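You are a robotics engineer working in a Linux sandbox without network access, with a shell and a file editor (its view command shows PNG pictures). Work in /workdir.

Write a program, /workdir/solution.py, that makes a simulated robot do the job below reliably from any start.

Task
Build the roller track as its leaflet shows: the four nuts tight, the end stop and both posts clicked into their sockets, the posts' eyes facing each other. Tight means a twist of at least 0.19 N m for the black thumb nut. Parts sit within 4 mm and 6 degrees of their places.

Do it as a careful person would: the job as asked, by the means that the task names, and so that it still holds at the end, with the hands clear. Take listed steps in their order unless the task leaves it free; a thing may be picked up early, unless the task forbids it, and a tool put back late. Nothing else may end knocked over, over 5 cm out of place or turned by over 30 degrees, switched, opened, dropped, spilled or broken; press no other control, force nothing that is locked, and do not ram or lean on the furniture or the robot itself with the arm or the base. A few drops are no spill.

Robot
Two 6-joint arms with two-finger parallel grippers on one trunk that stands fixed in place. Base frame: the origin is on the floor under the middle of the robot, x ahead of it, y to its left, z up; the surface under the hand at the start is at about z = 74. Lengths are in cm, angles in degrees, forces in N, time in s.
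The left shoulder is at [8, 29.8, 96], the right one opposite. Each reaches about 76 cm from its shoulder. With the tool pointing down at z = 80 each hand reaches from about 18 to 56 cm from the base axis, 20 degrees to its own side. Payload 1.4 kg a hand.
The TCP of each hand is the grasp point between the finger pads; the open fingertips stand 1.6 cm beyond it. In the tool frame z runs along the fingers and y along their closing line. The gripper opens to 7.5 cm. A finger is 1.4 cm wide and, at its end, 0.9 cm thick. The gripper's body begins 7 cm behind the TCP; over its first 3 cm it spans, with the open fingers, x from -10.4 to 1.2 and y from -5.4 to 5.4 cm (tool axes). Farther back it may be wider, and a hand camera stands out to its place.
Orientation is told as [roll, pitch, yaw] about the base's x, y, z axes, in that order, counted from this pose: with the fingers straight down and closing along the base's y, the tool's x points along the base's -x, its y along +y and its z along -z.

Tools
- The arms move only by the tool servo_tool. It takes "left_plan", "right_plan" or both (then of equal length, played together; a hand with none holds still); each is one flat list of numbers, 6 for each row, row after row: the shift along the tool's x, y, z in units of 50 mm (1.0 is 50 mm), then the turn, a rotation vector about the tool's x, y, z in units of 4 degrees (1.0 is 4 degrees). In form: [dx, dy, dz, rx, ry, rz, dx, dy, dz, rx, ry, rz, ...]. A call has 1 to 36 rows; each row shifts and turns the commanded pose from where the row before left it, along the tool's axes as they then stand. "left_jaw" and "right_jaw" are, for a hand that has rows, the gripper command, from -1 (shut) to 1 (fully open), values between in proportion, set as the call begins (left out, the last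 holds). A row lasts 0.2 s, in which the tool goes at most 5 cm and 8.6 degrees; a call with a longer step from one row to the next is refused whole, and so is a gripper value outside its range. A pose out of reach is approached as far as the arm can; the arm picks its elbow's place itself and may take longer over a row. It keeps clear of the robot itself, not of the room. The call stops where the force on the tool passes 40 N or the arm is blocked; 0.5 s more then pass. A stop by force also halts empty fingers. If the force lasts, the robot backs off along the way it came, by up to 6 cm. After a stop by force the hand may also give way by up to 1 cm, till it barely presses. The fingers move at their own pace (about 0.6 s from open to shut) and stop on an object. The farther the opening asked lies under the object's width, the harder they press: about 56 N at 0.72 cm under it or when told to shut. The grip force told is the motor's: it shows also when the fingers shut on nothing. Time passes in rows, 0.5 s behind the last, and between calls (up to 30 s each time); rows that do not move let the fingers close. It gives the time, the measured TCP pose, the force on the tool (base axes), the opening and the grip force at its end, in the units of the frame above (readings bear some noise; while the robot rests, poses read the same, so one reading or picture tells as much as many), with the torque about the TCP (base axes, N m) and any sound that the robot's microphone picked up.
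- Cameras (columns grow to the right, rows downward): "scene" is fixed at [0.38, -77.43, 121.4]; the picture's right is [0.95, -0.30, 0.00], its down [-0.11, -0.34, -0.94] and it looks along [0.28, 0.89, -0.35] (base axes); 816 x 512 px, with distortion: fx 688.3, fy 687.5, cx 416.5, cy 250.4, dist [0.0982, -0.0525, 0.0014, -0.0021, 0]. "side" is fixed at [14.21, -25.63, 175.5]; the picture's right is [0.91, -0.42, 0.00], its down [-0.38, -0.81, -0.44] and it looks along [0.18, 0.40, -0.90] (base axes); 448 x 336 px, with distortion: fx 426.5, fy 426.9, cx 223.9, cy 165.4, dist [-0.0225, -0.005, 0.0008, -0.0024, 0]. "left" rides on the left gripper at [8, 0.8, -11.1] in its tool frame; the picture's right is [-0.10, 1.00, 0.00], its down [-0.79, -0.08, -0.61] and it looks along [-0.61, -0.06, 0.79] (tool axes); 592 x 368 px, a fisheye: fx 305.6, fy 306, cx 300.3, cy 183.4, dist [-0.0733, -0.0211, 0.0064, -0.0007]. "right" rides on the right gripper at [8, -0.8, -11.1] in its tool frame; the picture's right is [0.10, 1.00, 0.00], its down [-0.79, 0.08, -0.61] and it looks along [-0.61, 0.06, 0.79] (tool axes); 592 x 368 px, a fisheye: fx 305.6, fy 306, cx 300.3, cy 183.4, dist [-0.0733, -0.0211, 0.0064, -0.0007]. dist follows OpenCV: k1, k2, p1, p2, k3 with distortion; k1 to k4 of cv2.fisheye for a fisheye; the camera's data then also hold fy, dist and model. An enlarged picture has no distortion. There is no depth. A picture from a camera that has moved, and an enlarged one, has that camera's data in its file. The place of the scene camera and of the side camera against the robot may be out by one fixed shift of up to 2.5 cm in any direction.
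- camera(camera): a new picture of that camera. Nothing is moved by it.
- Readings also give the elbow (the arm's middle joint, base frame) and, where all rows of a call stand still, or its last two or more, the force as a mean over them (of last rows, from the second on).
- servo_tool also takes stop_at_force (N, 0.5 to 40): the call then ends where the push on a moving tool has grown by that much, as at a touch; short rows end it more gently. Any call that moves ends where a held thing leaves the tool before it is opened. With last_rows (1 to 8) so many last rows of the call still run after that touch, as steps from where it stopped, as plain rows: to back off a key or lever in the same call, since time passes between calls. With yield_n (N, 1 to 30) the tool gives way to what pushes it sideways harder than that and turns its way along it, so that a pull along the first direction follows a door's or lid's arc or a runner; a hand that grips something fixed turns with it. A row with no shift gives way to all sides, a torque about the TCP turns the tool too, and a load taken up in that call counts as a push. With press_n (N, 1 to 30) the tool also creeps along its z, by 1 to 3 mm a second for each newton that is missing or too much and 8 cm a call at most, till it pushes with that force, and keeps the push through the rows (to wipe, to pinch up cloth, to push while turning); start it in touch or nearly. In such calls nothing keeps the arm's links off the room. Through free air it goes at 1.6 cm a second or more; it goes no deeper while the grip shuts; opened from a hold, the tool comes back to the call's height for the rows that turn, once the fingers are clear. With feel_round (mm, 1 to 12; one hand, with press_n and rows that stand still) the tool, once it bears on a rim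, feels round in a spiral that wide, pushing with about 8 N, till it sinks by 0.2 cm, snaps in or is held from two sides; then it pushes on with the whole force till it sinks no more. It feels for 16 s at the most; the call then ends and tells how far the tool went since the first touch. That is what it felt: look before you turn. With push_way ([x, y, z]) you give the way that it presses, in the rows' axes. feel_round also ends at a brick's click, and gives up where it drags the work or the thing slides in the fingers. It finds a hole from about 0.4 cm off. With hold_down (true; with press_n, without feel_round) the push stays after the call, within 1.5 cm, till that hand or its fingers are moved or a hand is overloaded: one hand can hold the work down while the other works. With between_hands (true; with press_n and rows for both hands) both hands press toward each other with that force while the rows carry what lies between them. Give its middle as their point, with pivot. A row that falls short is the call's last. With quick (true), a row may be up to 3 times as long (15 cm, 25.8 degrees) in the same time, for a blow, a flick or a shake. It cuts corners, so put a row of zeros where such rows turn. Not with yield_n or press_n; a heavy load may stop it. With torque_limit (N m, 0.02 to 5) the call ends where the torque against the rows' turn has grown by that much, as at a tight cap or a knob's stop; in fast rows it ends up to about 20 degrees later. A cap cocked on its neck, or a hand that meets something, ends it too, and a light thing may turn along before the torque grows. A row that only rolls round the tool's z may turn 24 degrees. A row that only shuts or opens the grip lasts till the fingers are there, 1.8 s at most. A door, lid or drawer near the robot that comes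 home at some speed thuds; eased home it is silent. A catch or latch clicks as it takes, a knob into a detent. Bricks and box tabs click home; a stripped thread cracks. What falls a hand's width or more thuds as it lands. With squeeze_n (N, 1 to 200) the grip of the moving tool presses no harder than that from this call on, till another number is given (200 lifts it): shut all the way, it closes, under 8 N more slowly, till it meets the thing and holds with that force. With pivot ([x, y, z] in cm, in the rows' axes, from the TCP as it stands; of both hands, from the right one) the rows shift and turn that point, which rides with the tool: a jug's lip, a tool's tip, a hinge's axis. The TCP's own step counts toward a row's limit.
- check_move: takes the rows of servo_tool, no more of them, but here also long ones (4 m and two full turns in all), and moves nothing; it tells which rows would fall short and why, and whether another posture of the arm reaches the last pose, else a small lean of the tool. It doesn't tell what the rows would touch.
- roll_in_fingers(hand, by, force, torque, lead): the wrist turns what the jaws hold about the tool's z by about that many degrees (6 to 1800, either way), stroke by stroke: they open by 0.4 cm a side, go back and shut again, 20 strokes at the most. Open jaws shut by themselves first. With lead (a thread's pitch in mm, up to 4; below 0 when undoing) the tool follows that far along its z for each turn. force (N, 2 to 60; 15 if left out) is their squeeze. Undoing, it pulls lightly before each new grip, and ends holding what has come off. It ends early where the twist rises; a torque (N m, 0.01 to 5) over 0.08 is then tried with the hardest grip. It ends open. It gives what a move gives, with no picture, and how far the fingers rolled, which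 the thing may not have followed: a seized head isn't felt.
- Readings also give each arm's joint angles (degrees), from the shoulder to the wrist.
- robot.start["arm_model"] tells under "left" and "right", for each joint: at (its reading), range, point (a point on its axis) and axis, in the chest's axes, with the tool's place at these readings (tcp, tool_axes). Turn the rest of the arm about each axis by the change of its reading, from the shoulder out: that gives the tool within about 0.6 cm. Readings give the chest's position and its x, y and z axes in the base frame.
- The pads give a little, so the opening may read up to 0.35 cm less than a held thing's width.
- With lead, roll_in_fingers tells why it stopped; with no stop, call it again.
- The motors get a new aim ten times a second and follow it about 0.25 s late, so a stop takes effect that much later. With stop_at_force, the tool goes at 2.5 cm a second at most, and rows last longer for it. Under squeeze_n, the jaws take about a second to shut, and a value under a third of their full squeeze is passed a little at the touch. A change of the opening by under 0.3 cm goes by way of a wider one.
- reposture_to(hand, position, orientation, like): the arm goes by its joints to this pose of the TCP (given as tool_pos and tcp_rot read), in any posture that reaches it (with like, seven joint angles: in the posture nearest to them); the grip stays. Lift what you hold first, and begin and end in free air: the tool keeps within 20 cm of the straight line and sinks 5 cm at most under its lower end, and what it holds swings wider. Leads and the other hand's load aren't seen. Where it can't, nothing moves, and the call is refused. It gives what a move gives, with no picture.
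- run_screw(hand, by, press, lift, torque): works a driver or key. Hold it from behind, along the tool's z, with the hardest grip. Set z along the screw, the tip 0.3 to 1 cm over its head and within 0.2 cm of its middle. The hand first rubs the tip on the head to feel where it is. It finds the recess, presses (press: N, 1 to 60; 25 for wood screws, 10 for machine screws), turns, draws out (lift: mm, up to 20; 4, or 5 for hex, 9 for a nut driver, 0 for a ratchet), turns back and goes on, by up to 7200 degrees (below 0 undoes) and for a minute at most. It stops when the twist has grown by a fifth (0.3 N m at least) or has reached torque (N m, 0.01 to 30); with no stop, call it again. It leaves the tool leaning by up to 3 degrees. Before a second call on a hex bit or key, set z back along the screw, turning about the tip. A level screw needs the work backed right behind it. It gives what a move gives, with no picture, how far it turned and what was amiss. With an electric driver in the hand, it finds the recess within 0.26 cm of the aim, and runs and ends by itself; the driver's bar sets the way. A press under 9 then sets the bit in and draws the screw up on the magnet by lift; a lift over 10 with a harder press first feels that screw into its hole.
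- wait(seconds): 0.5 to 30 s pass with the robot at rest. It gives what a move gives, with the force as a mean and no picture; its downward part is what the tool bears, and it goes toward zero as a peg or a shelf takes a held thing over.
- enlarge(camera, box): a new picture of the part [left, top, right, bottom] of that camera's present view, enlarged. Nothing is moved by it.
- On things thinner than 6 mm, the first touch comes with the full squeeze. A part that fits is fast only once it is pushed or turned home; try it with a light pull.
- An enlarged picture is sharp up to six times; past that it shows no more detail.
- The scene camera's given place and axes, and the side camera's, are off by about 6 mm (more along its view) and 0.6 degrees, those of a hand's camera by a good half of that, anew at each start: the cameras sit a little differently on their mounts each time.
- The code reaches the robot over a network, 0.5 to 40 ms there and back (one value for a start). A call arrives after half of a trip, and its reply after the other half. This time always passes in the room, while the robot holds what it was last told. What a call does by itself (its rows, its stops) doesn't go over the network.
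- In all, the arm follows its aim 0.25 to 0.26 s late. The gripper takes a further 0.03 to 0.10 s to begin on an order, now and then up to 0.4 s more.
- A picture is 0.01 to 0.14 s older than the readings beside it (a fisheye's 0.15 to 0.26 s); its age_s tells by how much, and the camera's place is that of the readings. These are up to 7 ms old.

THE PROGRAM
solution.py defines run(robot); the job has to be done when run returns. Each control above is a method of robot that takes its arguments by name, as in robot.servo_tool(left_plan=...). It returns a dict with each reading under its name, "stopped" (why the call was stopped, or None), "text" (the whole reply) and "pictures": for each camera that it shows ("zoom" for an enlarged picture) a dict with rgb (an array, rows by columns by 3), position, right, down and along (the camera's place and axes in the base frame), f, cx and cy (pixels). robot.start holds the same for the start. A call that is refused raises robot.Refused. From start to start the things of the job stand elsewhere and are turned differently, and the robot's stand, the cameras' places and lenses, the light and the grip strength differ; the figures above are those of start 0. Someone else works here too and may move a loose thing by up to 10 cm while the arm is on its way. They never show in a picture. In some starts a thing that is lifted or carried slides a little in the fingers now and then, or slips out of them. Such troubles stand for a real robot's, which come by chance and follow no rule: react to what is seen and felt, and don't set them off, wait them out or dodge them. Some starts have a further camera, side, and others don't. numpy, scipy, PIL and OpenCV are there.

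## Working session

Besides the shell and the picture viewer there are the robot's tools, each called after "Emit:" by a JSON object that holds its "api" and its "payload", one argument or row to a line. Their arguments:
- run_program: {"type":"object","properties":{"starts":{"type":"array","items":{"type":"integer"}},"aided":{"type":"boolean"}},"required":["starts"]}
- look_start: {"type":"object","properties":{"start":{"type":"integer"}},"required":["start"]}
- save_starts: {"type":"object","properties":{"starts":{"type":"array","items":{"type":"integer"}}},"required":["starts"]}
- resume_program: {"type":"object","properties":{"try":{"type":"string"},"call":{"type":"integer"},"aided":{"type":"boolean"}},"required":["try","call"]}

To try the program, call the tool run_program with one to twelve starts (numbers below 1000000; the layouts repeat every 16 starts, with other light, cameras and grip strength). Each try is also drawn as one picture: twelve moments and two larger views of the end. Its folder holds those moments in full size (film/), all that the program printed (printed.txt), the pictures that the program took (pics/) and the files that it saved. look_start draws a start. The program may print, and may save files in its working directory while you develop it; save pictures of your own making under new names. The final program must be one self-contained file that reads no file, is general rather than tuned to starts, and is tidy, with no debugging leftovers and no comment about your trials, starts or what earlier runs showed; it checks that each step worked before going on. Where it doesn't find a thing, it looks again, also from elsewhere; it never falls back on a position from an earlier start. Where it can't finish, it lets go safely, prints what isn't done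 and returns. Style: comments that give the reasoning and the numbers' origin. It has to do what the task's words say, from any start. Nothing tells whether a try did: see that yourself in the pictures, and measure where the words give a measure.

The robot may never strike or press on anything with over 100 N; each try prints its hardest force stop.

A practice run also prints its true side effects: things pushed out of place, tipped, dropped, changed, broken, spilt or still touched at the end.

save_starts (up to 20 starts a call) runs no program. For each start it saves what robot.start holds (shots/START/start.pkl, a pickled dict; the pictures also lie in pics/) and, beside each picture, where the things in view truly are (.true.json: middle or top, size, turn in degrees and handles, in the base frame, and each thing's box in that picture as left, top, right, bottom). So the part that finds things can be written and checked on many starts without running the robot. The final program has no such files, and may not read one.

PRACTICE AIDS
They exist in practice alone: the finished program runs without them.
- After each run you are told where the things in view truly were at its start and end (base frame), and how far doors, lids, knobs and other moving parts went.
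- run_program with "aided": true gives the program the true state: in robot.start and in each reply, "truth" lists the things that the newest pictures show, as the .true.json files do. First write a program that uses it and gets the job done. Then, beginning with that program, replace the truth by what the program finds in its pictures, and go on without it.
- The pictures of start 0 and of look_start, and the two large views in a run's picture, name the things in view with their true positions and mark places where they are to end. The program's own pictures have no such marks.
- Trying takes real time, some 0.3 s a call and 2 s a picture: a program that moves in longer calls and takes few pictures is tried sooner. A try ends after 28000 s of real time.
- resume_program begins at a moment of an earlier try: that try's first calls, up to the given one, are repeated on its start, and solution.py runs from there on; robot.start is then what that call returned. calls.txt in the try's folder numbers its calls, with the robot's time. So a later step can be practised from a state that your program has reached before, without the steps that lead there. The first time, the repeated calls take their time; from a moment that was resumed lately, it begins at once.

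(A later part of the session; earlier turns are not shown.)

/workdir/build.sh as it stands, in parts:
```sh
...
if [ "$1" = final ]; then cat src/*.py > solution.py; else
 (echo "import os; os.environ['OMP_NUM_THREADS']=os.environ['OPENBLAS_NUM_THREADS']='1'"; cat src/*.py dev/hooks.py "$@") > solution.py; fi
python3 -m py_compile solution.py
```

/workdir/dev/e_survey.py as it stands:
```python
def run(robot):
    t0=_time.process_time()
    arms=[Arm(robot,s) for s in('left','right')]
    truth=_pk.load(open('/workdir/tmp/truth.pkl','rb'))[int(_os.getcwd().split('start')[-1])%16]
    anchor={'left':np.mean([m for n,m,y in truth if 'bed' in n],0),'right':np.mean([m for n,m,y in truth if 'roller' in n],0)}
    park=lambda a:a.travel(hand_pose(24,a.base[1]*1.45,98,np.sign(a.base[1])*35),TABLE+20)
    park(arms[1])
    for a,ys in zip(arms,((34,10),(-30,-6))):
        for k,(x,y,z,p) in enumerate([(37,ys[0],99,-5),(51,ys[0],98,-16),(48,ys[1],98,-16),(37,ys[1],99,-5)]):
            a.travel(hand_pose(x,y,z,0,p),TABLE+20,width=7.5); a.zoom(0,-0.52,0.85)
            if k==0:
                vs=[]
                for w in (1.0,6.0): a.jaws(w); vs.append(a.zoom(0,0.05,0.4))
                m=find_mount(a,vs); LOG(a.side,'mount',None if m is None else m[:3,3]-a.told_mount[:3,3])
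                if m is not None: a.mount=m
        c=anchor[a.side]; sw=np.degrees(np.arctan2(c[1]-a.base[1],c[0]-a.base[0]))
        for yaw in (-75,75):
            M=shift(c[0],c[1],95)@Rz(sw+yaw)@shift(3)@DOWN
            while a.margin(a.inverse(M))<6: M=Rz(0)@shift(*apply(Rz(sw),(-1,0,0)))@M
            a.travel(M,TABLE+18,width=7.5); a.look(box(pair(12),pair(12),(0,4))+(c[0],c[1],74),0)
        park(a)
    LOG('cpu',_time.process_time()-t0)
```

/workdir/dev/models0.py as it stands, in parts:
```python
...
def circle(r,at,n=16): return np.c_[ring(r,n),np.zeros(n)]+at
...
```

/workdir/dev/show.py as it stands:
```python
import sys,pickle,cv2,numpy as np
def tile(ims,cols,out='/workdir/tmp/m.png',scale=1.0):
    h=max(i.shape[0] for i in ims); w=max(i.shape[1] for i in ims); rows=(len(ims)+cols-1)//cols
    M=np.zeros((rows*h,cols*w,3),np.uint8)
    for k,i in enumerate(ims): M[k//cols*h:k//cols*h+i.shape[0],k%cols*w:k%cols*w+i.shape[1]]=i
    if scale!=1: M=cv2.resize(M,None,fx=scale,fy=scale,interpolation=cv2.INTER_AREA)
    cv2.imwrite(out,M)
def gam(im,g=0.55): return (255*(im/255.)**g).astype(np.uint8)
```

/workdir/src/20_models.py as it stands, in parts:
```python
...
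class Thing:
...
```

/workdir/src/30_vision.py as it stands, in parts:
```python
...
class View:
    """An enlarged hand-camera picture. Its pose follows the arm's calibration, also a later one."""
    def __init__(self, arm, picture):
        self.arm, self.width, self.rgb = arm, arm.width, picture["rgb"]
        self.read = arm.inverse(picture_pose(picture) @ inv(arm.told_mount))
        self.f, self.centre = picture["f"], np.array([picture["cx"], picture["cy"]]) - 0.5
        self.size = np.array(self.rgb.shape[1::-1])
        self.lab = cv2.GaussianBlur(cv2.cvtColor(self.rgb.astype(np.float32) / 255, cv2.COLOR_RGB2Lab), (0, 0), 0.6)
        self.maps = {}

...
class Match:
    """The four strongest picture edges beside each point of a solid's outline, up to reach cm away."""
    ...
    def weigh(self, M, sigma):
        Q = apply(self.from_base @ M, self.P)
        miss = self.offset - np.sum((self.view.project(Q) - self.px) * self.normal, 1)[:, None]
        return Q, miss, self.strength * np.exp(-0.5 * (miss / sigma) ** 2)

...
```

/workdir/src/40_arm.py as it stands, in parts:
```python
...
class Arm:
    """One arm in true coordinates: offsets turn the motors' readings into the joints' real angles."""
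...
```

Emit:
{"api": "run_program", "payload": {
  "starts": [16,17,18,19,20,21,22,25,26,27,29,30]
}}

```text
start 16: the program crashed; ended at 41 s after 26 calls; force stops 0; side effects: none; picture: runs/009_start16/film.png
truly, at the start (base frame, cm): track bed middle [31.3, 27.6, 77.9], turned -95.0 degrees; notched side plate middle [50.4, 30.6, 77.1], turned -111.0 degrees; guide rail middle [50.0, -5.5, 74.6], turned -90.0 degrees; notched side plate middle [55.3, 28.8, 77.1], turned -111.0 degrees; guide rail middle [57.3, 5.8, 74.6], turned -96.0 degrees; track roller middle [29.3, 6.4, 76.0], turned -90.0 degrees; track roller middle [29.3, 2.8, 76.0], turned -90.0 degrees; track roller middle [29.3, -0.8, 76.0], turned -90.0 degrees; track roller middle [29.3, -4.4, 76.0], turned -90.0 degrees; track roller middle [29.3, -8.0, 76.0], turned -90.0 degrees; black thumb nut middle [39.8, 8.9, 74.7], turned 82.0 degrees; black thumb nut middle [39.9, -10.7, 74.7], turned -100.0 degrees; black thumb nut middle [21.8, -5.5, 74.7], turned -131.0 degrees; black thumb nut middle [42.1, -16.2, 74.7], turned -91.0 degrees; light sender middle [45.4, 6.0, 78.2], turned 102.0 degrees; reflector post middle [43.0, -2.4, 78.2], turned -102.0 degrees
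truly, at the end (base frame, cm): track bed middle [31.3, 27.6, 77.9], turned -95.0 degrees; notched side plate middle [50.4, 30.6, 77.1], turned -111.0 degrees; guide rail middle [50.0, -5.5, 74.6], turned -90.0 degrees; notched side plate middle [55.3, 28.8, 77.1], turned -111.0 degrees; guide rail middle [57.3, 5.8, 74.6], turned -96.0 degrees; track roller middle [29.3, 6.4, 76.0], turned -90.0 degrees; track roller middle [29.3, 2.8, 76.0], turned -90.0 degrees; track roller middle [29.3, -0.8, 76.0], turned -90.0 degrees; track roller middle [29.3, -4.4, 76.0], turned -90.0 degrees; track roller middle [29.3, -8.0, 76.0], turned -90.0 degrees; black thumb nut middle [39.8, 8.9, 74.7], turned 82.0 degrees; black thumb nut middle [39.9, -10.7, 74.7], turned -100.0 degrees; black thumb nut middle [21.8, -5.5, 74.7], turned -131.0 degrees; black thumb nut middle [42.1, -16.2, 74.7], turned -91.0 degrees; light sender middle [45.4, 6.0, 78.2], turned 102.0 degrees; reflector post middle [43.0, -2.4, 78.2], turned -102.0 degrees
Traceback (most recent call last):
  File "solution.py", line 664, in run
    a.travel(hand_pose(x,y,z,0,p),TABLE+20,width=7.5); a.zoom(0,-0.52,0.85)
    ~~~~~~~~^^^^^^^^^^^^^^^^^^^^^^^^^^^^^^^^^^^^^^^^^
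  File "solution.py", line 581, in travel
    raise Trouble("a place is out of reach")
<run_path>.Trouble: a place is out of reach

start 17: the program crashed; ended at 42 s after 26 calls; force stops 0; side effects: none; picture: runs/009_start17/film.png
truly, at the start (base frame, cm): track bed middle [43.9, 29.2, 77.9], turned -93.0 degrees; notched side plate middle [57.0, 21.1, 77.1], turned -91.0 degrees; guide rail middle [61.7, -4.5, 74.6], turned -91.0 degrees; notched side plate middle [62.2, 21.0, 77.1], turned -91.0 degrees; guide rail middle [67.2, -9.8, 74.6], turned -94.0 degrees; track roller middle [38.8, 2.6, 76.0], turned -83.0 degrees; track roller middle [39.2, -1.0, 76.0], turned -83.0 degrees; track roller middle [39.7, -4.5, 76.0], turned -83.0 degrees; track roller middle [40.1, -8.1, 76.0], turned -83.0 degrees; track roller middle [40.6, -11.7, 76.0], turned -83.0 degrees; black thumb nut middle [41.1, 11.2, 74.7], turned -69.0 degrees; black thumb nut middle [48.2, -11.5, 74.7], turned 85.0 degrees; black thumb nut middle [55.5, -16.2, 74.7], turned 92.0 degrees; black thumb nut middle [57.5, 2.1, 74.7], turned -31.0 degrees; light sender middle [48.3, -4.6, 78.2], turned 26.0 degrees; reflector post middle [68.8, 32.8, 78.2], turned 125.0 degrees
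truly, at the end (base frame, cm): track bed middle [43.9, 29.2, 77.9], turned -93.0 degrees; notched side plate middle [57.0, 21.1, 77.1], turned -91.0 degrees; guide rail middle [61.7, -4.5, 74.6], turned -91.0 degrees; notched side plate middle [62.2, 21.0, 77.1], turned -91.0 degrees; guide rail middle [67.2, -9.8, 74.6], turned -94.0 degrees; track roller middle [38.8, 2.6, 76.0], turned -83.0 degrees; track roller middle [39.2, -1.0, 76.0], turned -83.0 degrees; track roller middle [39.7, -4.5, 76.0], turned -83.0 degrees; track roller middle [40.1, -8.1, 76.0], turned -83.0 degrees; track roller middle [40.6, -11.7, 76.0], turned -83.0 degrees; black thumb nut middle [41.1, 11.2, 74.7], turned -69.0 degrees; black thumb nut middle [48.2, -11.5, 74.7], turned 85.0 degrees; black thumb nut middle [55.5, -16.2, 74.7], turned 92.0 degrees; black thumb nut middle [57.5, 2.1, 74.7], turned -31.0 degrees; light sender middle [48.3, -4.6, 78.2], turned 26.0 degrees; reflector post middle [68.8, 32.8, 78.2], turned 125.0 degrees
Traceback (most recent call last):
  File "solution.py", line 664, in run
    a.travel(hand_pose(x,y,z,0,p),TABLE+20,width=7.5); a.zoom(0,-0.52,0.85)
    ~~~~~~~~^^^^^^^^^^^^^^^^^^^^^^^^^^^^^^^^^^^^^^^^^
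  File "solution.py", line 581, in travel
    raise Trouble("a place is out of reach")
<run_path>.Trouble: a place is out of reach

start 18: the program crashed; ended at 41 s after 26 calls; force stops 0; side effects: none; picture: runs/009_start18/film.png
truly, at the start (base frame, cm): track bed middle [33.9, 32.3, 77.9], turned -95.0 degrees; notched side plate middle [46.7, 31.0, 77.1], turned -90.0 degrees; guide rail middle [53.2, 2.1, 74.6], turned 93.0 degrees; notched side plate middle [51.9, 31.0, 77.1], turned -90.0 degrees; guide rail middle [58.2, 8.6, 74.6], turned -87.0 degrees; track roller middle [31.1, 12.6, 76.0], turned -91.0 degrees; track roller middle [31.1, 9.0, 76.0], turned -91.0 degrees; track roller middle [31.1, 5.4, 76.0], turned -91.0 degrees; track roller middle [31.0, 1.8, 76.0], turned -91.0 degrees; track roller middle [31.0, -1.8, 76.0], turned -91.0 degrees; black thumb nut middle [57.1, 28.2, 74.7], turned 37.0 degrees; black thumb nut middle [50.3, 44.9, 74.7], turned 158.0 degrees; black thumb nut middle [45.5, 4.2, 74.7], turned 36.0 degrees; black thumb nut middle [33.3, -7.6, 74.7], turned 103.0 degrees; light sender middle [56.7, 23.6, 78.2], turned 83.0 degrees; reflector post middle [42.4, 14.3, 78.2], turned -72.0 degrees
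truly, at the end (base frame, cm): track bed middle [33.9, 32.3, 77.9], turned -95.0 degrees; notched side plate middle [46.7, 31.0, 77.1], turned -90.0 degrees; guide rail middle [53.2, 2.1, 74.6], turned 93.0 degrees; notched side plate middle [51.9, 31.0, 77.1], turned -90.0 degrees; guide rail middle [58.2, 8.6, 74.6], turned -87.0 degrees; track roller middle [31.1, 12.6, 76.0], turned -91.0 degrees; track roller middle [31.1, 9.0, 76.0], turned -91.0 degrees; track roller middle [31.1, 5.4, 76.0], turned -91.0 degrees; track roller middle [31.0, 1.8, 76.0], turned -91.0 degrees; track roller middle [31.0, -1.8, 76.0], turned -91.0 degrees; black thumb nut middle [57.1, 28.2, 74.7], turned 37.0 degrees; black thumb nut middle [50.3, 44.9, 74.7], turned 158.0 degrees; black thumb nut middle [45.5, 4.2, 74.7], turned 36.0 degrees; black thumb nut middle [33.3, -7.6, 74.7], turned 103.0 degrees; light sender middle [56.7, 23.6, 78.2], turned 83.0 degrees; reflector post middle [42.4, 14.3, 78.2], turned -72.0 degrees
Traceback (most recent call last):
  File "solution.py", line 664, in run
    a.travel(hand_pose(x,y,z,0,p),TABLE+20,width=7.5); a.zoom(0,-0.52,0.85)
    ~~~~~~~~^^^^^^^^^^^^^^^^^^^^^^^^^^^^^^^^^^^^^^^^^
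  File "solution.py", line 581, in travel
    raise Trouble("a place is out of reach")
<run_path>.Trouble: a place is out of reach

start 19: the program crashed; ended at 43 s after 26 calls; force stops 0; side effects: none; picture: runs/009_start19/film.png
truly, at the start (base frame, cm): track bed middle [34.3, 36.5, 77.9], turned 91.0 degrees; notched side plate middle [50.2, 37.5, 77.1], turned -108.0 degrees; guide rail middle [50.5, -10.6, 74.6], turned -2.0 degrees; notched side plate middle [55.1, 35.9, 77.1], turned -108.0 degrees; guide rail middle [54.7, 6.9, 74.6], turned 121.0 degrees; track roller middle [29.8, 12.2, 76.0], turned -93.0 degrees; track roller middle [29.7, 8.6, 76.0], turned -93.0 degrees; track roller middle [29.5, 5.0, 76.0], turned -93.0 degrees; track roller middle [29.3, 1.4, 76.0], turned -93.0 degrees; track roller middle [29.2, -2.2, 76.0], turned -93.0 degrees; black thumb nut middle [58.4, 21.7, 74.7], turned 124.0 degrees; black thumb nut middle [20.4, 5.2, 74.7], turned -171.0 degrees; black thumb nut middle [22.4, 22.6, 74.7], turned -41.0 degrees; black thumb nut middle [22.5, -11.8, 74.7], turned -129.0 degrees; light sender middle [32.5, 19.0, 78.2], turned -160.0 degrees; reflector post middle [44.0, 20.0, 78.2], turned -4.0 degrees
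truly, at the end (base frame, cm): track bed middle [34.3, 36.5, 77.9], turned 91.0 degrees; notched side plate middle [50.2, 37.5, 77.1], turned -108.0 degrees; guide rail middle [50.5, -10.6, 74.6], turned -2.0 degrees; notched side plate middle [55.1, 35.9, 77.1], turned -108.0 degrees; guide rail middle [54.7, 6.9, 74.6], turned 121.0 degrees; track roller middle [29.8, 12.2, 76.0], turned -93.0 degrees; track roller middle [29.7, 8.6, 76.0], turned -93.0 degrees; track roller middle [29.5, 5.0, 76.0], turned -93.0 degrees; track roller middle [29.3, 1.4, 76.0], turned -93.0 degrees; track roller middle [29.2, -2.2, 76.0], turned -93.0 degrees; black thumb nut middle [58.4, 21.7, 74.7], turned 124.0 degrees; black thumb nut middle [20.4, 5.2, 74.7], turned -171.0 degrees; black thumb nut middle [22.4, 22.6, 74.7], turned -41.0 degrees; black thumb nut middle [22.5, -11.8, 74.7], turned -129.0 degrees; light sender middle [32.5, 19.0, 78.2], turned -160.0 degrees; reflector post middle [44.0, 20.0, 78.2], turned -4.0 degrees
Traceback (most recent call last):
  File "solution.py", line 664, in run
    a.travel(hand_pose(x,y,z,0,p),TABLE+20,width=7.5); a.zoom(0,-0.52,0.85)
    ~~~~~~~~^^^^^^^^^^^^^^^^^^^^^^^^^^^^^^^^^^^^^^^^^
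  File "solution.py", line 581, in travel
    raise Trouble("a place is out of reach")
<run_path>.Trouble: a place is out of reach

start 20: the program crashed; ended at 41 s after 26 calls; force stops 0; side effects: none; picture: runs/009_start20/film.png
truly, at the start (base frame, cm): track bed middle [44.6, 27.1, 77.9], turned -90.0 degrees; notched side plate middle [59.2, 30.0, 77.1], turned -92.0 degrees; guide rail middle [62.9, 1.6, 74.6], turned -85.0 degrees; notched side plate middle [64.4, 29.8, 77.1], turned -92.0 degrees; guide rail middle [67.2, 1.0, 74.6], turned -90.0 degrees; track roller middle [42.4, 5.8, 76.0], turned -96.0 degrees; track roller middle [42.1, 2.3, 76.0], turned -96.0 degrees; track roller middle [41.7, -1.3, 76.0], turned -96.0 degrees; track roller middle [41.4, -4.9, 76.0], turned -96.0 degrees; track roller middle [41.0, -8.5, 76.0], turned -96.0 degrees; black thumb nut middle [32.0, 19.3, 74.7], turned 167.0 degrees; black thumb nut middle [31.9, -9.8, 74.7], turned -114.0 degrees; black thumb nut middle [55.4, 8.8, 74.7], turned -49.0 degrees; black thumb nut middle [45.4, -14.8, 74.7], turned -32.0 degrees; light sender middle [53.6, -7.6, 78.2], turned -113.0 degrees; reflector post middle [35.8, -14.8, 78.2], turned 65.0 degrees
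truly, at the end (base frame, cm): track bed middle [44.6, 27.1, 77.9], turned -90.0 degrees; notched side plate middle [59.2, 30.0, 77.1], turned -92.0 degrees; guide rail middle [62.9, 1.6, 74.6], turned -85.0 degrees; notched side plate middle [64.4, 29.8, 77.1], turned -92.0 degrees; guide rail middle [67.2, 1.0, 74.6], turned -90.0 degrees; track roller middle [42.4, 5.8, 76.0], turned -96.0 degrees; track roller middle [42.1, 2.3, 76.0], turned -96.0 degrees; track roller middle [41.7, -1.3, 76.0], turned -96.0 degrees; track roller middle [41.4, -4.9, 76.0], turned -96.0 degrees; track roller middle [41.0, -8.5, 76.0], turned -96.0 degrees; black thumb nut middle [32.0, 19.3, 74.7], turned 167.0 degrees; black thumb nut middle [31.9, -9.8, 74.7], turned -114.0 degrees; black thumb nut middle [55.4, 8.8, 74.7], turned -49.0 degrees; black thumb nut middle [45.4, -14.8, 74.7], turned -32.0 degrees; light sender middle [53.6, -7.6, 78.2], turned -113.0 degrees; reflector post middle [35.8, -14.8, 78.2], turned 65.0 degrees
Traceback (most recent call last):
  File "solution.py", line 664, in run
    a.travel(hand_pose(x,y,z,0,p),TABLE+20,width=7.5); a.zoom(0,-0.52,0.85)
    ~~~~~~~~^^^^^^^^^^^^^^^^^^^^^^^^^^^^^^^^^^^^^^^^^
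  File "solution.py", line 581, in travel
    raise Trouble("a place is out of reach")
<run_path>.Trouble: a place is out of reach

start 21: the program crashed; ended at 41 s after 26 calls; force stops 0; side effects: none; picture: runs/009_start21/film.png
truly, at the start (base frame, cm): track bed middle [43.3, 34.0, 77.9], turned -81.0 degrees; notched side plate middle [56.8, 24.9, 77.1], turned -92.0 degrees; guide rail middle [59.7, 0.3, 74.6], turned -74.0 degrees; notched side plate middle [62.0, 24.7, 77.1], turned -92.0 degrees; guide rail middle [68.0, 13.3, 74.6], turned 97.0 degrees; track roller middle [39.3, 6.5, 76.0], turned -90.0 degrees; track roller middle [39.3, 2.9, 76.0], turned -90.0 degrees; track roller middle [39.3, -0.7, 76.0], turned -90.0 degrees; track roller middle [39.3, -4.3, 76.0], turned -90.0 degrees; track roller middle [39.3, -7.9, 76.0], turned -90.0 degrees; black thumb nut middle [34.1, 13.2, 74.7], turned 100.0 degrees; black thumb nut middle [50.5, -14.1, 74.7], turned -140.0 degrees; black thumb nut middle [40.3, 12.4, 74.7], turned 127.0 degrees; black thumb nut middle [31.7, 5.0, 74.7], turned 135.0 degrees; light sender middle [48.5, -8.9, 78.2], turned -15.0 degrees; reflector post middle [67.1, -7.9, 78.2], turned -155.0 degrees
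truly, at the end (base frame, cm): track bed middle [43.3, 34.0, 77.9], turned -81.0 degrees; notched side plate middle [56.8, 24.9, 77.1], turned -92.0 degrees; guide rail middle [59.7, 0.3, 74.6], turned -74.0 degrees; notched side plate middle [62.0, 24.7, 77.1], turned -92.0 degrees; guide rail middle [68.0, 13.3, 74.6], turned 97.0 degrees; track roller middle [39.3, 6.5, 76.0], turned -90.0 degrees; track roller middle [39.3, 2.9, 76.0], turned -90.0 degrees; track roller middle [39.3, -0.7, 76.0], turned -90.0 degrees; track roller middle [39.3, -4.3, 76.0], turned -90.0 degrees; track roller middle [39.3, -7.9, 76.0], turned -90.0 degrees; black thumb nut middle [34.1, 13.2, 74.7], turned 100.0 degrees; black thumb nut middle [50.5, -14.1, 74.7], turned -140.0 degrees; black thumb nut middle [40.3, 12.4, 74.7], turned 127.0 degrees; black thumb nut middle [31.7, 5.0, 74.7], turned 135.0 degrees; light sender middle [48.5, -8.9, 78.2], turned -15.0 degrees; reflector post middle [67.1, -7.9, 78.2], turned -155.0 degrees
Traceback (most recent call last):
  File "solution.py", line 664, in run
    a.travel(hand_pose(x,y,z,0,p),TABLE+20,width=7.5); a.zoom(0,-0.52,0.85)
    ~~~~~~~~^^^^^^^^^^^^^^^^^^^^^^^^^^^^^^^^^^^^^^^^^
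  File "solution.py", line 581, in travel
    raise Trouble("a place is out of reach")
<run_path>.Trouble: a place is out of reach

start 22: the program crashed; ended at 42 s after 26 calls; force stops 0; side effects: none; picture: runs/009_start22/film.png
truly, at the start (base frame, cm): track bed middle [34.1, 14.6, 77.9], turned -91.0 degrees; notched side plate middle [49.3, 18.7, 77.1], turned -100.0 degrees; guide rail middle [52.4, -9.0, 74.6], turned -90.0 degrees; notched side plate middle [54.5, 17.8, 77.1], turned -100.0 degrees; guide rail middle [58.1, -9.3, 74.6], turned -89.0 degrees; track roller middle [29.3, -3.7, 76.0], turned -97.0 degrees; track roller middle [28.9, -7.2, 76.0], turned -97.0 degrees; track roller middle [28.4, -10.8, 76.0], turned -97.0 degrees; track roller middle [28.0, -14.4, 76.0], turned -97.0 degrees; track roller middle [27.6, -18.0, 76.0], turned -97.0 degrees; black thumb nut middle [50.4, -24.8, 74.7], turned -98.0 degrees; black thumb nut middle [48.1, -2.0, 74.7], turned 89.0 degrees; black thumb nut middle [39.9, -5.0, 74.7], turned -19.0 degrees; black thumb nut middle [40.7, -25.6, 74.7], turned -154.0 degrees; light sender middle [40.3, -13.7, 78.2], turned 154.0 degrees; reflector post middle [42.2, -18.9, 78.2], turned 72.0 degrees
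truly, at the end (base frame, cm): track bed middle [34.1, 14.6, 77.9], turned -91.0 degrees; notched side plate middle [49.3, 18.7, 77.1], turned -100.0 degrees; guide rail middle [52.4, -9.0, 74.6], turned -90.0 degrees; notched side plate middle [54.5, 17.8, 77.1], turned -100.0 degrees; guide rail middle [58.1, -9.3, 74.6], turned -89.0 degrees; track roller middle [29.3, -3.7, 76.0], turned -97.0 degrees; track roller middle [28.9, -7.2, 76.0], turned -97.0 degrees; track roller middle [28.4, -10.8, 76.0], turned -97.0 degrees; track roller middle [28.0, -14.4, 76.0], turned -97.0 degrees; track roller middle [27.6, -18.0, 76.0], turned -97.0 degrees; black thumb nut middle [50.4, -24.8, 74.7], turned -98.0 degrees; black thumb nut middle [48.1, -2.0, 74.7], turned 89.0 degrees; black thumb nut middle [39.9, -5.0, 74.7], turned -19.0 degrees; black thumb nut middle [40.7, -25.6, 74.7], turned -154.0 degrees; light sender middle [40.3, -13.7, 78.2], turned 154.0 degrees; reflector post middle [42.2, -18.9, 78.2], turned 72.0 degrees
Traceback (most recent call last):
  File "solution.py", line 664, in run
    a.travel(hand_pose(x,y,z,0,p),TABLE+20,width=7.5); a.zoom(0,-0.52,0.85)
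    ~~~~~~~~^^^^^^^^^^^^^^^^^^^^^^^^^^^^^^^^^^^^^^^^^
  File "solution.py", line 581, in travel
    raise Trouble("a place is out of reach")
<run_path>.Trouble: a place is out of reach

start 25: the program crashed; ended at 44 s after 26 calls; force stops 0; side effects: none; picture: runs/009_start25/film.png
truly, at the start (base frame, cm): track bed middle [37.8, 10.5, 77.9], turned -96.0 degrees; notched side plate middle [50.8, 20.1, 77.1], turned -88.0 degrees; guide rail middle [57.8, -12.7, 74.6], turned -93.0 degrees; notched side plate middle [56.0, 20.3, 77.1], turned -88.0 degrees; guide rail middle [61.9, -16.6, 74.6], turned -89.0 degrees; track roller middle [34.9, -9.6, 76.0], turned -91.0 degrees; track roller middle [34.9, -13.2, 76.0], turned -91.0 degrees; track roller middle [34.8, -16.8, 76.0], turned -91.0 degrees; track roller middle [34.7, -20.4, 76.0], turned -91.0 degrees; track roller middle [34.6, -24.0, 76.0], turned -91.0 degrees; black thumb nut middle [54.9, 3.3, 74.7], turned 102.0 degrees; black thumb nut middle [50.5, -4.2, 74.7], turned 51.0 degrees; black thumb nut middle [27.2, -8.2, 74.7], turned -177.0 degrees; black thumb nut middle [57.7, -31.7, 74.7], turned 152.0 degrees; light sender middle [44.2, -22.6, 78.2], turned 92.0 degrees; reflector post middle [48.7, -28.5, 78.2], turned -112.0 degrees
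truly, at the end (base frame, cm): track bed middle [37.8, 10.5, 77.9], turned -96.0 degrees; notched side plate middle [50.8, 20.1, 77.1], turned -88.0 degrees; guide rail middle [57.8, -12.7, 74.6], turned -93.0 degrees; notched side plate middle [56.0, 20.3, 77.1], turned -88.0 degrees; guide rail middle [61.9, -16.6, 74.6], turned -89.0 degrees; track roller middle [34.9, -9.6, 76.0], turned -91.0 degrees; track roller middle [34.9, -13.2, 76.0], turned -91.0 degrees; track roller middle [34.8, -16.8, 76.0], turned -91.0 degrees; track roller middle [34.7, -20.4, 76.0], turned -91.0 degrees; track roller middle [34.6, -24.0, 76.0], turned -91.0 degrees; black thumb nut middle [54.9, 3.3, 74.7], turned 102.0 degrees; black thumb nut middle [50.5, -4.2, 74.7], turned 51.0 degrees; black thumb nut middle [27.2, -8.2, 74.7], turned -177.0 degrees; black thumb nut middle [57.7, -31.7, 74.7], turned 152.0 degrees; light sender middle [44.2, -22.6, 78.2], turned 92.0 degrees; reflector post middle [48.7, -28.5, 78.2], turned -112.0 degrees
Traceback (most recent call last):
  File "solution.py", line 664, in run
    a.travel(hand_pose(x,y,z,0,p),TABLE+20,width=7.5); a.zoom(0,-0.52,0.85)
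    ~~~~~~~~^^^^^^^^^^^^^^^^^^^^^^^^^^^^^^^^^^^^^^^^^
  File "solution.py", line 581, in travel
    raise Trouble("a place is out of reach")
<run_path>.Trouble: a place is out of reach

start 26: the program crashed; ended at 42 s after 26 calls; force stops 0; side effects: none; picture: runs/009_start26/film.png
truly, at the start (base frame, cm): track bed middle [35.5, 19.5, 77.9], turned -89.0 degrees; notched side plate middle [53.3, 30.4, 77.1], turned -107.0 degrees; guide rail middle [57.4, -4.0, 74.6], turned -90.0 degrees; notched side plate middle [58.2, 28.9, 77.1], turned -107.0 degrees; guide rail middle [61.9, 0.1, 74.6], turned -91.0 degrees; track roller middle [35.7, 0.5, 76.0], turned -98.0 degrees; track roller middle [35.2, -3.1, 76.0], turned -98.0 degrees; track roller middle [34.7, -6.6, 76.0], turned -98.0 degrees; track roller middle [34.1, -10.2, 76.0], turned -98.0 degrees; track roller middle [33.6, -13.8, 76.0], turned -98.0 degrees; black thumb nut middle [44.8, 0.9, 74.7], turned -87.0 degrees; black thumb nut middle [46.7, -9.8, 74.7], turned -63.0 degrees; black thumb nut middle [53.4, 15.5, 74.7], turned -101.0 degrees; black thumb nut middle [52.1, -4.0, 74.7], turned 174.0 degrees; light sender middle [53.0, -9.9, 78.2], turned 68.0 degrees; reflector post middle [49.7, 0.8, 78.2], turned -98.0 degrees
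truly, at the end (base frame, cm): track bed middle [35.5, 19.5, 77.9], turned -89.0 degrees; notched side plate middle [53.3, 30.4, 77.1], turned -107.0 degrees; guide rail middle [57.4, -4.0, 74.6], turned -90.0 degrees; notched side plate middle [58.2, 28.9, 77.1], turned -107.0 degrees; guide rail middle [61.9, 0.1, 74.6], turned -91.0 degrees; track roller middle [35.7, 0.5, 76.0], turned -98.0 degrees; track roller middle [35.2, -3.1, 76.0], turned -98.0 degrees; track roller middle [34.7, -6.6, 76.0], turned -98.0 degrees; track roller middle [34.1, -10.2, 76.0], turned -98.0 degrees; track roller middle [33.6, -13.8, 76.0], turned -98.0 degrees; black thumb nut middle [44.8, 0.9, 74.7], turned -87.0 degrees; black thumb nut middle [46.7, -9.8, 74.7], turned -63.0 degrees; black thumb nut middle [53.4, 15.5, 74.7], turned -101.0 degrees; black thumb nut middle [52.1, -4.0, 74.7], turned 174.0 degrees; light sender middle [53.0, -9.9, 78.2], turned 68.0 degrees; reflector post middle [49.7, 0.8, 78.2], turned -98.0 degrees
Traceback (most recent call last):
  File "solution.py", line 664, in run
    a.travel(hand_pose(x,y,z,0,p),TABLE+20,width=7.5); a.zoom(0,-0.52,0.85)
    ~~~~~~~~^^^^^^^^^^^^^^^^^^^^^^^^^^^^^^^^^^^^^^^^^
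  File "solution.py", line 581, in travel
    raise Trouble("a place is out of reach")
<run_path>.Trouble: a place is out of reach

start 27: the program crashed; ended at 45 s after 26 calls; force stops 0; side effects: none; picture: runs/009_start27/film.png
truly, at the start (base frame, cm): track bed middle [37.7, 10.5, 77.9], turned -97.0 degrees; notched side plate middle [52.9, 11.8, 77.1], turned -89.0 degrees; guide rail middle [57.8, -12.6, 74.6], turned -84.0 degrees; notched side plate middle [58.1, 11.9, 77.1], turned -89.0 degrees; guide rail middle [63.7, -16.7, 74.6], turned -88.0 degrees; track roller middle [34.0, -9.2, 76.0], turned -94.0 degrees; track roller middle [33.7, -12.8, 76.0], turned -94.0 degrees; track roller middle [33.5, -16.4, 76.0], turned -94.0 degrees; track roller middle [33.2, -20.0, 76.0], turned -94.0 degrees; track roller middle [33.0, -23.6, 76.0], turned -94.0 degrees; black thumb nut middle [42.9, -8.0, 74.7], turned 29.0 degrees; black thumb nut middle [30.2, -29.2, 74.7], turned 10.0 degrees; black thumb nut middle [43.1, -24.3, 74.7], turned -7.0 degrees; black thumb nut middle [49.7, -8.3, 74.7], turned -119.0 degrees; light sender middle [39.3, -30.2, 78.2], turned -88.0 degrees; reflector post middle [63.3, 15.0, 78.2], turned -144.0 degrees
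truly, at the end (base frame, cm): track bed middle [37.7, 10.5, 77.9], turned -97.0 degrees; notched side plate middle [52.9, 11.8, 77.1], turned -89.0 degrees; guide rail middle [57.8, -12.6, 74.6], turned -84.0 degrees; notched side plate middle [58.1, 11.9, 77.1], turned -89.0 degrees; guide rail middle [63.7, -16.7, 74.6], turned -88.0 degrees; track roller middle [34.0, -9.2, 76.0], turned -94.0 degrees; track roller middle [33.7, -12.8, 76.0], turned -94.0 degrees; track roller middle [33.5, -16.4, 76.0], turned -94.0 degrees; track roller middle [33.2, -20.0, 76.0], turned -94.0 degrees; track roller middle [33.0, -23.6, 76.0], turned -94.0 degrees; black thumb nut middle [42.9, -8.0, 74.7], turned 29.0 degrees; black thumb nut middle [30.2, -29.2, 74.7], turned 10.0 degrees; black thumb nut middle [43.1, -24.3, 74.7], turned -7.0 degrees; black thumb nut middle [49.7, -8.3, 74.7], turned -119.0 degrees; light sender middle [39.3, -30.2, 78.2], turned -88.0 degrees; reflector post middle [63.3, 15.0, 78.2], turned -144.0 degrees
Traceback (most recent call last):
  File "solution.py", line 664, in run
    a.travel(hand_pose(x,y,z,0,p),TABLE+20,width=7.5); a.zoom(0,-0.52,0.85)
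    ~~~~~~~~^^^^^^^^^^^^^^^^^^^^^^^^^^^^^^^^^^^^^^^^^
  File "solution.py", line 581, in travel
    raise Trouble("a place is out of reach")
<run_path>.Trouble: a place is out of reach

start 29: the program crashed; ended at 44 s after 26 calls; force stops 0; side effects: none; picture: runs/009_start29/film.png
truly, at the start (base frame, cm): track bed middle [30.4, 8.3, 77.9], turned -90.0 degrees; notched side plate middle [42.0, 17.1, 77.1], turned -91.0 degrees; guide rail middle [52.2, -17.0, 74.6], turned -83.0 degrees; notched side plate middle [47.2, 17.0, 77.1], turned -91.0 degrees; guide rail middle [57.8, -13.9, 74.6], turned -90.0 degrees; track roller middle [28.2, -9.7, 76.0], turned -90.0 degrees; track roller middle [28.2, -13.3, 76.0], turned -90.0 degrees; track roller middle [28.2, -16.9, 76.0], turned -90.0 degrees; track roller middle [28.2, -20.5, 76.0], turned -90.0 degrees; track roller middle [28.2, -24.1, 76.0], turned -90.0 degrees; black thumb nut middle [55.9, 6.8, 74.7], turned -2.0 degrees; black thumb nut middle [38.8, -7.8, 74.7], turned 50.0 degrees; black thumb nut middle [44.2, -28.9, 74.7], turned 65.0 degrees; black thumb nut middle [27.2, -29.7, 74.7], turned 50.0 degrees; light sender middle [55.6, 14.1, 78.2], turned 48.0 degrees; reflector post middle [37.3, -29.0, 78.2], turned 59.0 degrees
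truly, at the end (base frame, cm): track bed middle [30.4, 8.3, 77.9], turned -90.0 degrees; notched side plate middle [42.0, 17.1, 77.1], turned -91.0 degrees; guide rail middle [52.2, -17.0, 74.6], turned -83.0 degrees; notched side plate middle [47.2, 17.0, 77.1], turned -91.0 degrees; guide rail middle [57.8, -13.9, 74.6], turned -90.0 degrees; track roller middle [28.2, -9.7, 76.0], turned -90.0 degrees; track roller middle [28.2, -13.3, 76.0], turned -90.0 degrees; track roller middle [28.2, -16.9, 76.0], turned -90.0 degrees; track roller middle [28.2, -20.5, 76.0], turned -90.0 degrees; track roller middle [28.2, -24.1, 76.0], turned -90.0 degrees; black thumb nut middle [55.9, 6.8, 74.7], turned -2.0 degrees; black thumb nut middle [38.8, -7.8, 74.7], turned 50.0 degrees; black thumb nut middle [44.2, -28.9, 74.7], turned 65.0 degrees; black thumb nut middle [27.2, -29.7, 74.7], turned 50.0 degrees; light sender middle [55.6, 14.1, 78.2], turned 48.0 degrees; reflector post middle [37.3, -29.0, 78.2], turned 59.0 degrees
Traceback (most recent call last):
  File "solution.py", line 664, in run
    a.travel(hand_pose(x,y,z,0,p),TABLE+20,width=7.5); a.zoom(0,-0.52,0.85)
    ~~~~~~~~^^^^^^^^^^^^^^^^^^^^^^^^^^^^^^^^^^^^^^^^^
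  File "solution.py", line 581, in travel
    raise Trouble("a place is out of reach")
<run_path>.Trouble: a place is out of reach

start 30: the program crashed; ended at 42 s after 26 calls; force stops 0; side effects: none; picture: runs/009_start30/film.png
truly, at the start (base frame, cm): track bed middle [43.9, 24.3, 77.9], turned -89.0 degrees; notched side plate middle [56.4, 27.2, 77.1], turned -94.0 degrees; guide rail middle [59.6, -3.0, 74.6], turned -90.0 degrees; notched side plate middle [61.5, 26.8, 77.1], turned -94.0 degrees; guide rail middle [66.0, -0.2, 74.6], turned -83.0 degrees; track roller middle [39.3, 6.4, 76.0], turned -90.0 degrees; track roller middle [39.3, 2.8, 76.0], turned -90.0 degrees; track roller middle [39.3, -0.8, 76.0], turned -90.0 degrees; track roller middle [39.3, -4.4, 76.0], turned -90.0 degrees; track roller middle [39.3, -8.0, 76.0], turned -90.0 degrees; black thumb nut middle [57.3, 13.1, 74.7], turned -77.0 degrees; black thumb nut middle [39.7, -13.6, 74.7], turned -155.0 degrees; black thumb nut middle [47.3, -11.8, 74.7], turned -28.0 degrees; black thumb nut middle [54.6, 5.4, 74.7], turned -145.0 degrees; light sender middle [66.9, 36.2, 78.2], turned -24.0 degrees; reflector post middle [47.1, -4.4, 78.2], turned -9.0 degrees
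truly, at the end (base frame, cm): track bed middle [43.9, 24.3, 77.9], turned -89.0 degrees; notched side plate middle [56.4, 27.2, 77.1], turned -94.0 degrees; guide rail middle [59.6, -3.0, 74.6], turned -90.0 degrees; notched side plate middle [61.5, 26.8, 77.1], turned -94.0 degrees; guide rail middle [66.0, -0.2, 74.6], turned -83.0 degrees; track roller middle [39.3, 6.4, 76.0], turned -90.0 degrees; track roller middle [39.3, 2.8, 76.0], turned -90.0 degrees; track roller middle [39.3, -0.8, 76.0], turned -90.0 degrees; track roller middle [39.3, -4.4, 76.0], turned -90.0 degrees; track roller middle [39.3, -8.0, 76.0], turned -90.0 degrees; black thumb nut middle [57.3, 13.1, 74.7], turned -77.0 degrees; black thumb nut middle [39.7, -13.6, 74.7], turned -155.0 degrees; black thumb nut middle [47.3, -11.8, 74.7], turned -28.0 degrees; black thumb nut middle [54.6, 5.4, 74.7], turned -145.0 degrees; light sender middle [66.9, 36.2, 78.2], turned -24.0 degrees; reflector post middle [47.1, -4.4, 78.2], turned -9.0 degrees
Traceback (most recent call last):
  File "solution.py", line 664, in run
    a.travel(hand_pose(x,y,z,0,p),TABLE+20,width=7.5); a.zoom(0,-0.52,0.85)
    ~~~~~~~~^^^^^^^^^^^^^^^^^^^^^^^^^^^^^^^^^^^^^^^^^
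  File "solution.py", line 581, in travel
    raise Trouble("a place is out of reach")
<run_path>.Trouble: a place is out of reach
```

```bash
cd /workdir && cat runs/009_*/log.txt | awk '{$1="";$2="";print}' | paste - - | head -12; cat > dev/off.py <<'EOF'
import os; os.environ['OMP_NUM_THREADS']=os.environ['OPENBLAS_NUM_THREADS']='1'
import pickle,glob,time,sys,numpy as np,cv2
from show import tile,gam
OFFLINE=True
exec(compile(''.join(open(f).read() for f in sorted(glob.glob('/workdir/src/*.py'))),'src','exec'))
np.set_printoptions(suppress=True,precision=2,linewidth=200)
LOG=print
START=pickle.load(open('/workdir/shots/0/start.pkl','rb')); TRUTH=pickle.load(open('/workdir/tmp/truth.pkl','rb'))
class _R: start=START
def rundir(r): return glob.glob(f'/workdir/runs/{r}*')[0]
def load(r,idx=None,arms=None):
    d=rundir(r); fs=sorted(glob.glob(d+'/pics/*_zoom.png'),key=lambda f:int(os.path.basename(f).split('_')[0])); ms=sorted(int(os.path.basename(f)[:-4]) for f in glob.glob(d+'/views/*.pkl')); out=[]
    for i,f in zip(ms,fs[-len(ms):] if len(fs)>len(ms) else fs):
        if idx is not None and i not in idx: continue
        m=pickle.load(open(f'{d}/views/{i}.pkl','rb'))
        a=Arm(_R,m['side']) if arms is None else arms.setdefault(m['side'],Arm(_R,m['side']))
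        for k in('told_mount','mount','offsets','base','white','width'): setattr(a,k,m[k])
        v=View(a,{**m['pic'],'rgb':np.ascontiguousarray(cv2.imread(f)[:,:,::-1])}); v.meta=m; v.index=i
        v.things=[Thing(k,p) for k,p in m['things']]; out.append(v)
    return out
def draw(v,items=(),scale=1,g=0.8,label=None):
    im=cv2.resize(gam(v.rgb[:,:,::-1],g),None,fx=scale,fy=scale,interpolation=cv2.INTER_CUBIC if scale>1 else cv2.INTER_AREA)
    for t in items:
        m=Match(v,t.solid,t.pose,0.05,[o for o in items if o is not t])
        if not len(m.P): continue
        w=m.weigh(t.pose,max(1,.035*m.scale))[2].max(1)
        for p,k in zip(m.px,w): cv2.circle(im,tuple(np.round(((p+.5)*scale-.5)*8).astype(int)),7,(0,255,0) if k>0.3 else (255,0,255),-1,cv2.LINE_AA,3)
    cv2.putText(im,label or str(v.index),(3,14),0,.5,(0,0,255),1,cv2.LINE_AA); return im
EOF
cd dev && python3 -c "
from off import *
ims=[]
for s in (16,17,18,19,20,21,22,25,26,27,29,30):
    V=load(f'009_start{s}',[4,5] if s%2 else [0,8]); ims+=[draw(v,scale=.5,g=1,label=f'{s} v{v.index}') for v in V]
tile(ims,6)"
```

```text
  left mount [-0.32 -0.21 0.42]	  right mount [ 0.18 -0.09 -0.05]
  left mount [-0.09 0.12 -0.09]	  right mount [0.06 0.15 0.09]
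  left mount [-0.04 -0.06 0.16]	  right mount [0.25 0.05 0.04]
  left mount [-0.58 -0.03 0.51]	  right mount [-0. -0. 0.34]
  left mount [0.06 0.07 0.33]	  right mount [ 0.1 0.51 -0.03]
  left mount [ 0. -0.05 0.09]	  right mount [-0.76 0.06 0.57]
  left mount [-0.76 0.18 0.49]	  right mount [-0.16 -0.06 -0.39]
  left mount [ 0.06 -0.22 -0.01]	  right mount [-0.23 -0.09 0.81]
  left mount [-0.03 -0.01 0.39]	  right mount [ 0.71 -0.05 -0.33]
  left mount [ 0.09 -0.24 -0.49]	  right mount [-0.08 0.2 0.05]
  left mount [ 0.12 -0.31 0.2 ]	  right mount [-0.38 -0.12 0.16]
  left mount [-0.08 0.06 -0.26]	  right mount [ 0.17 -0.46 0.44]
```

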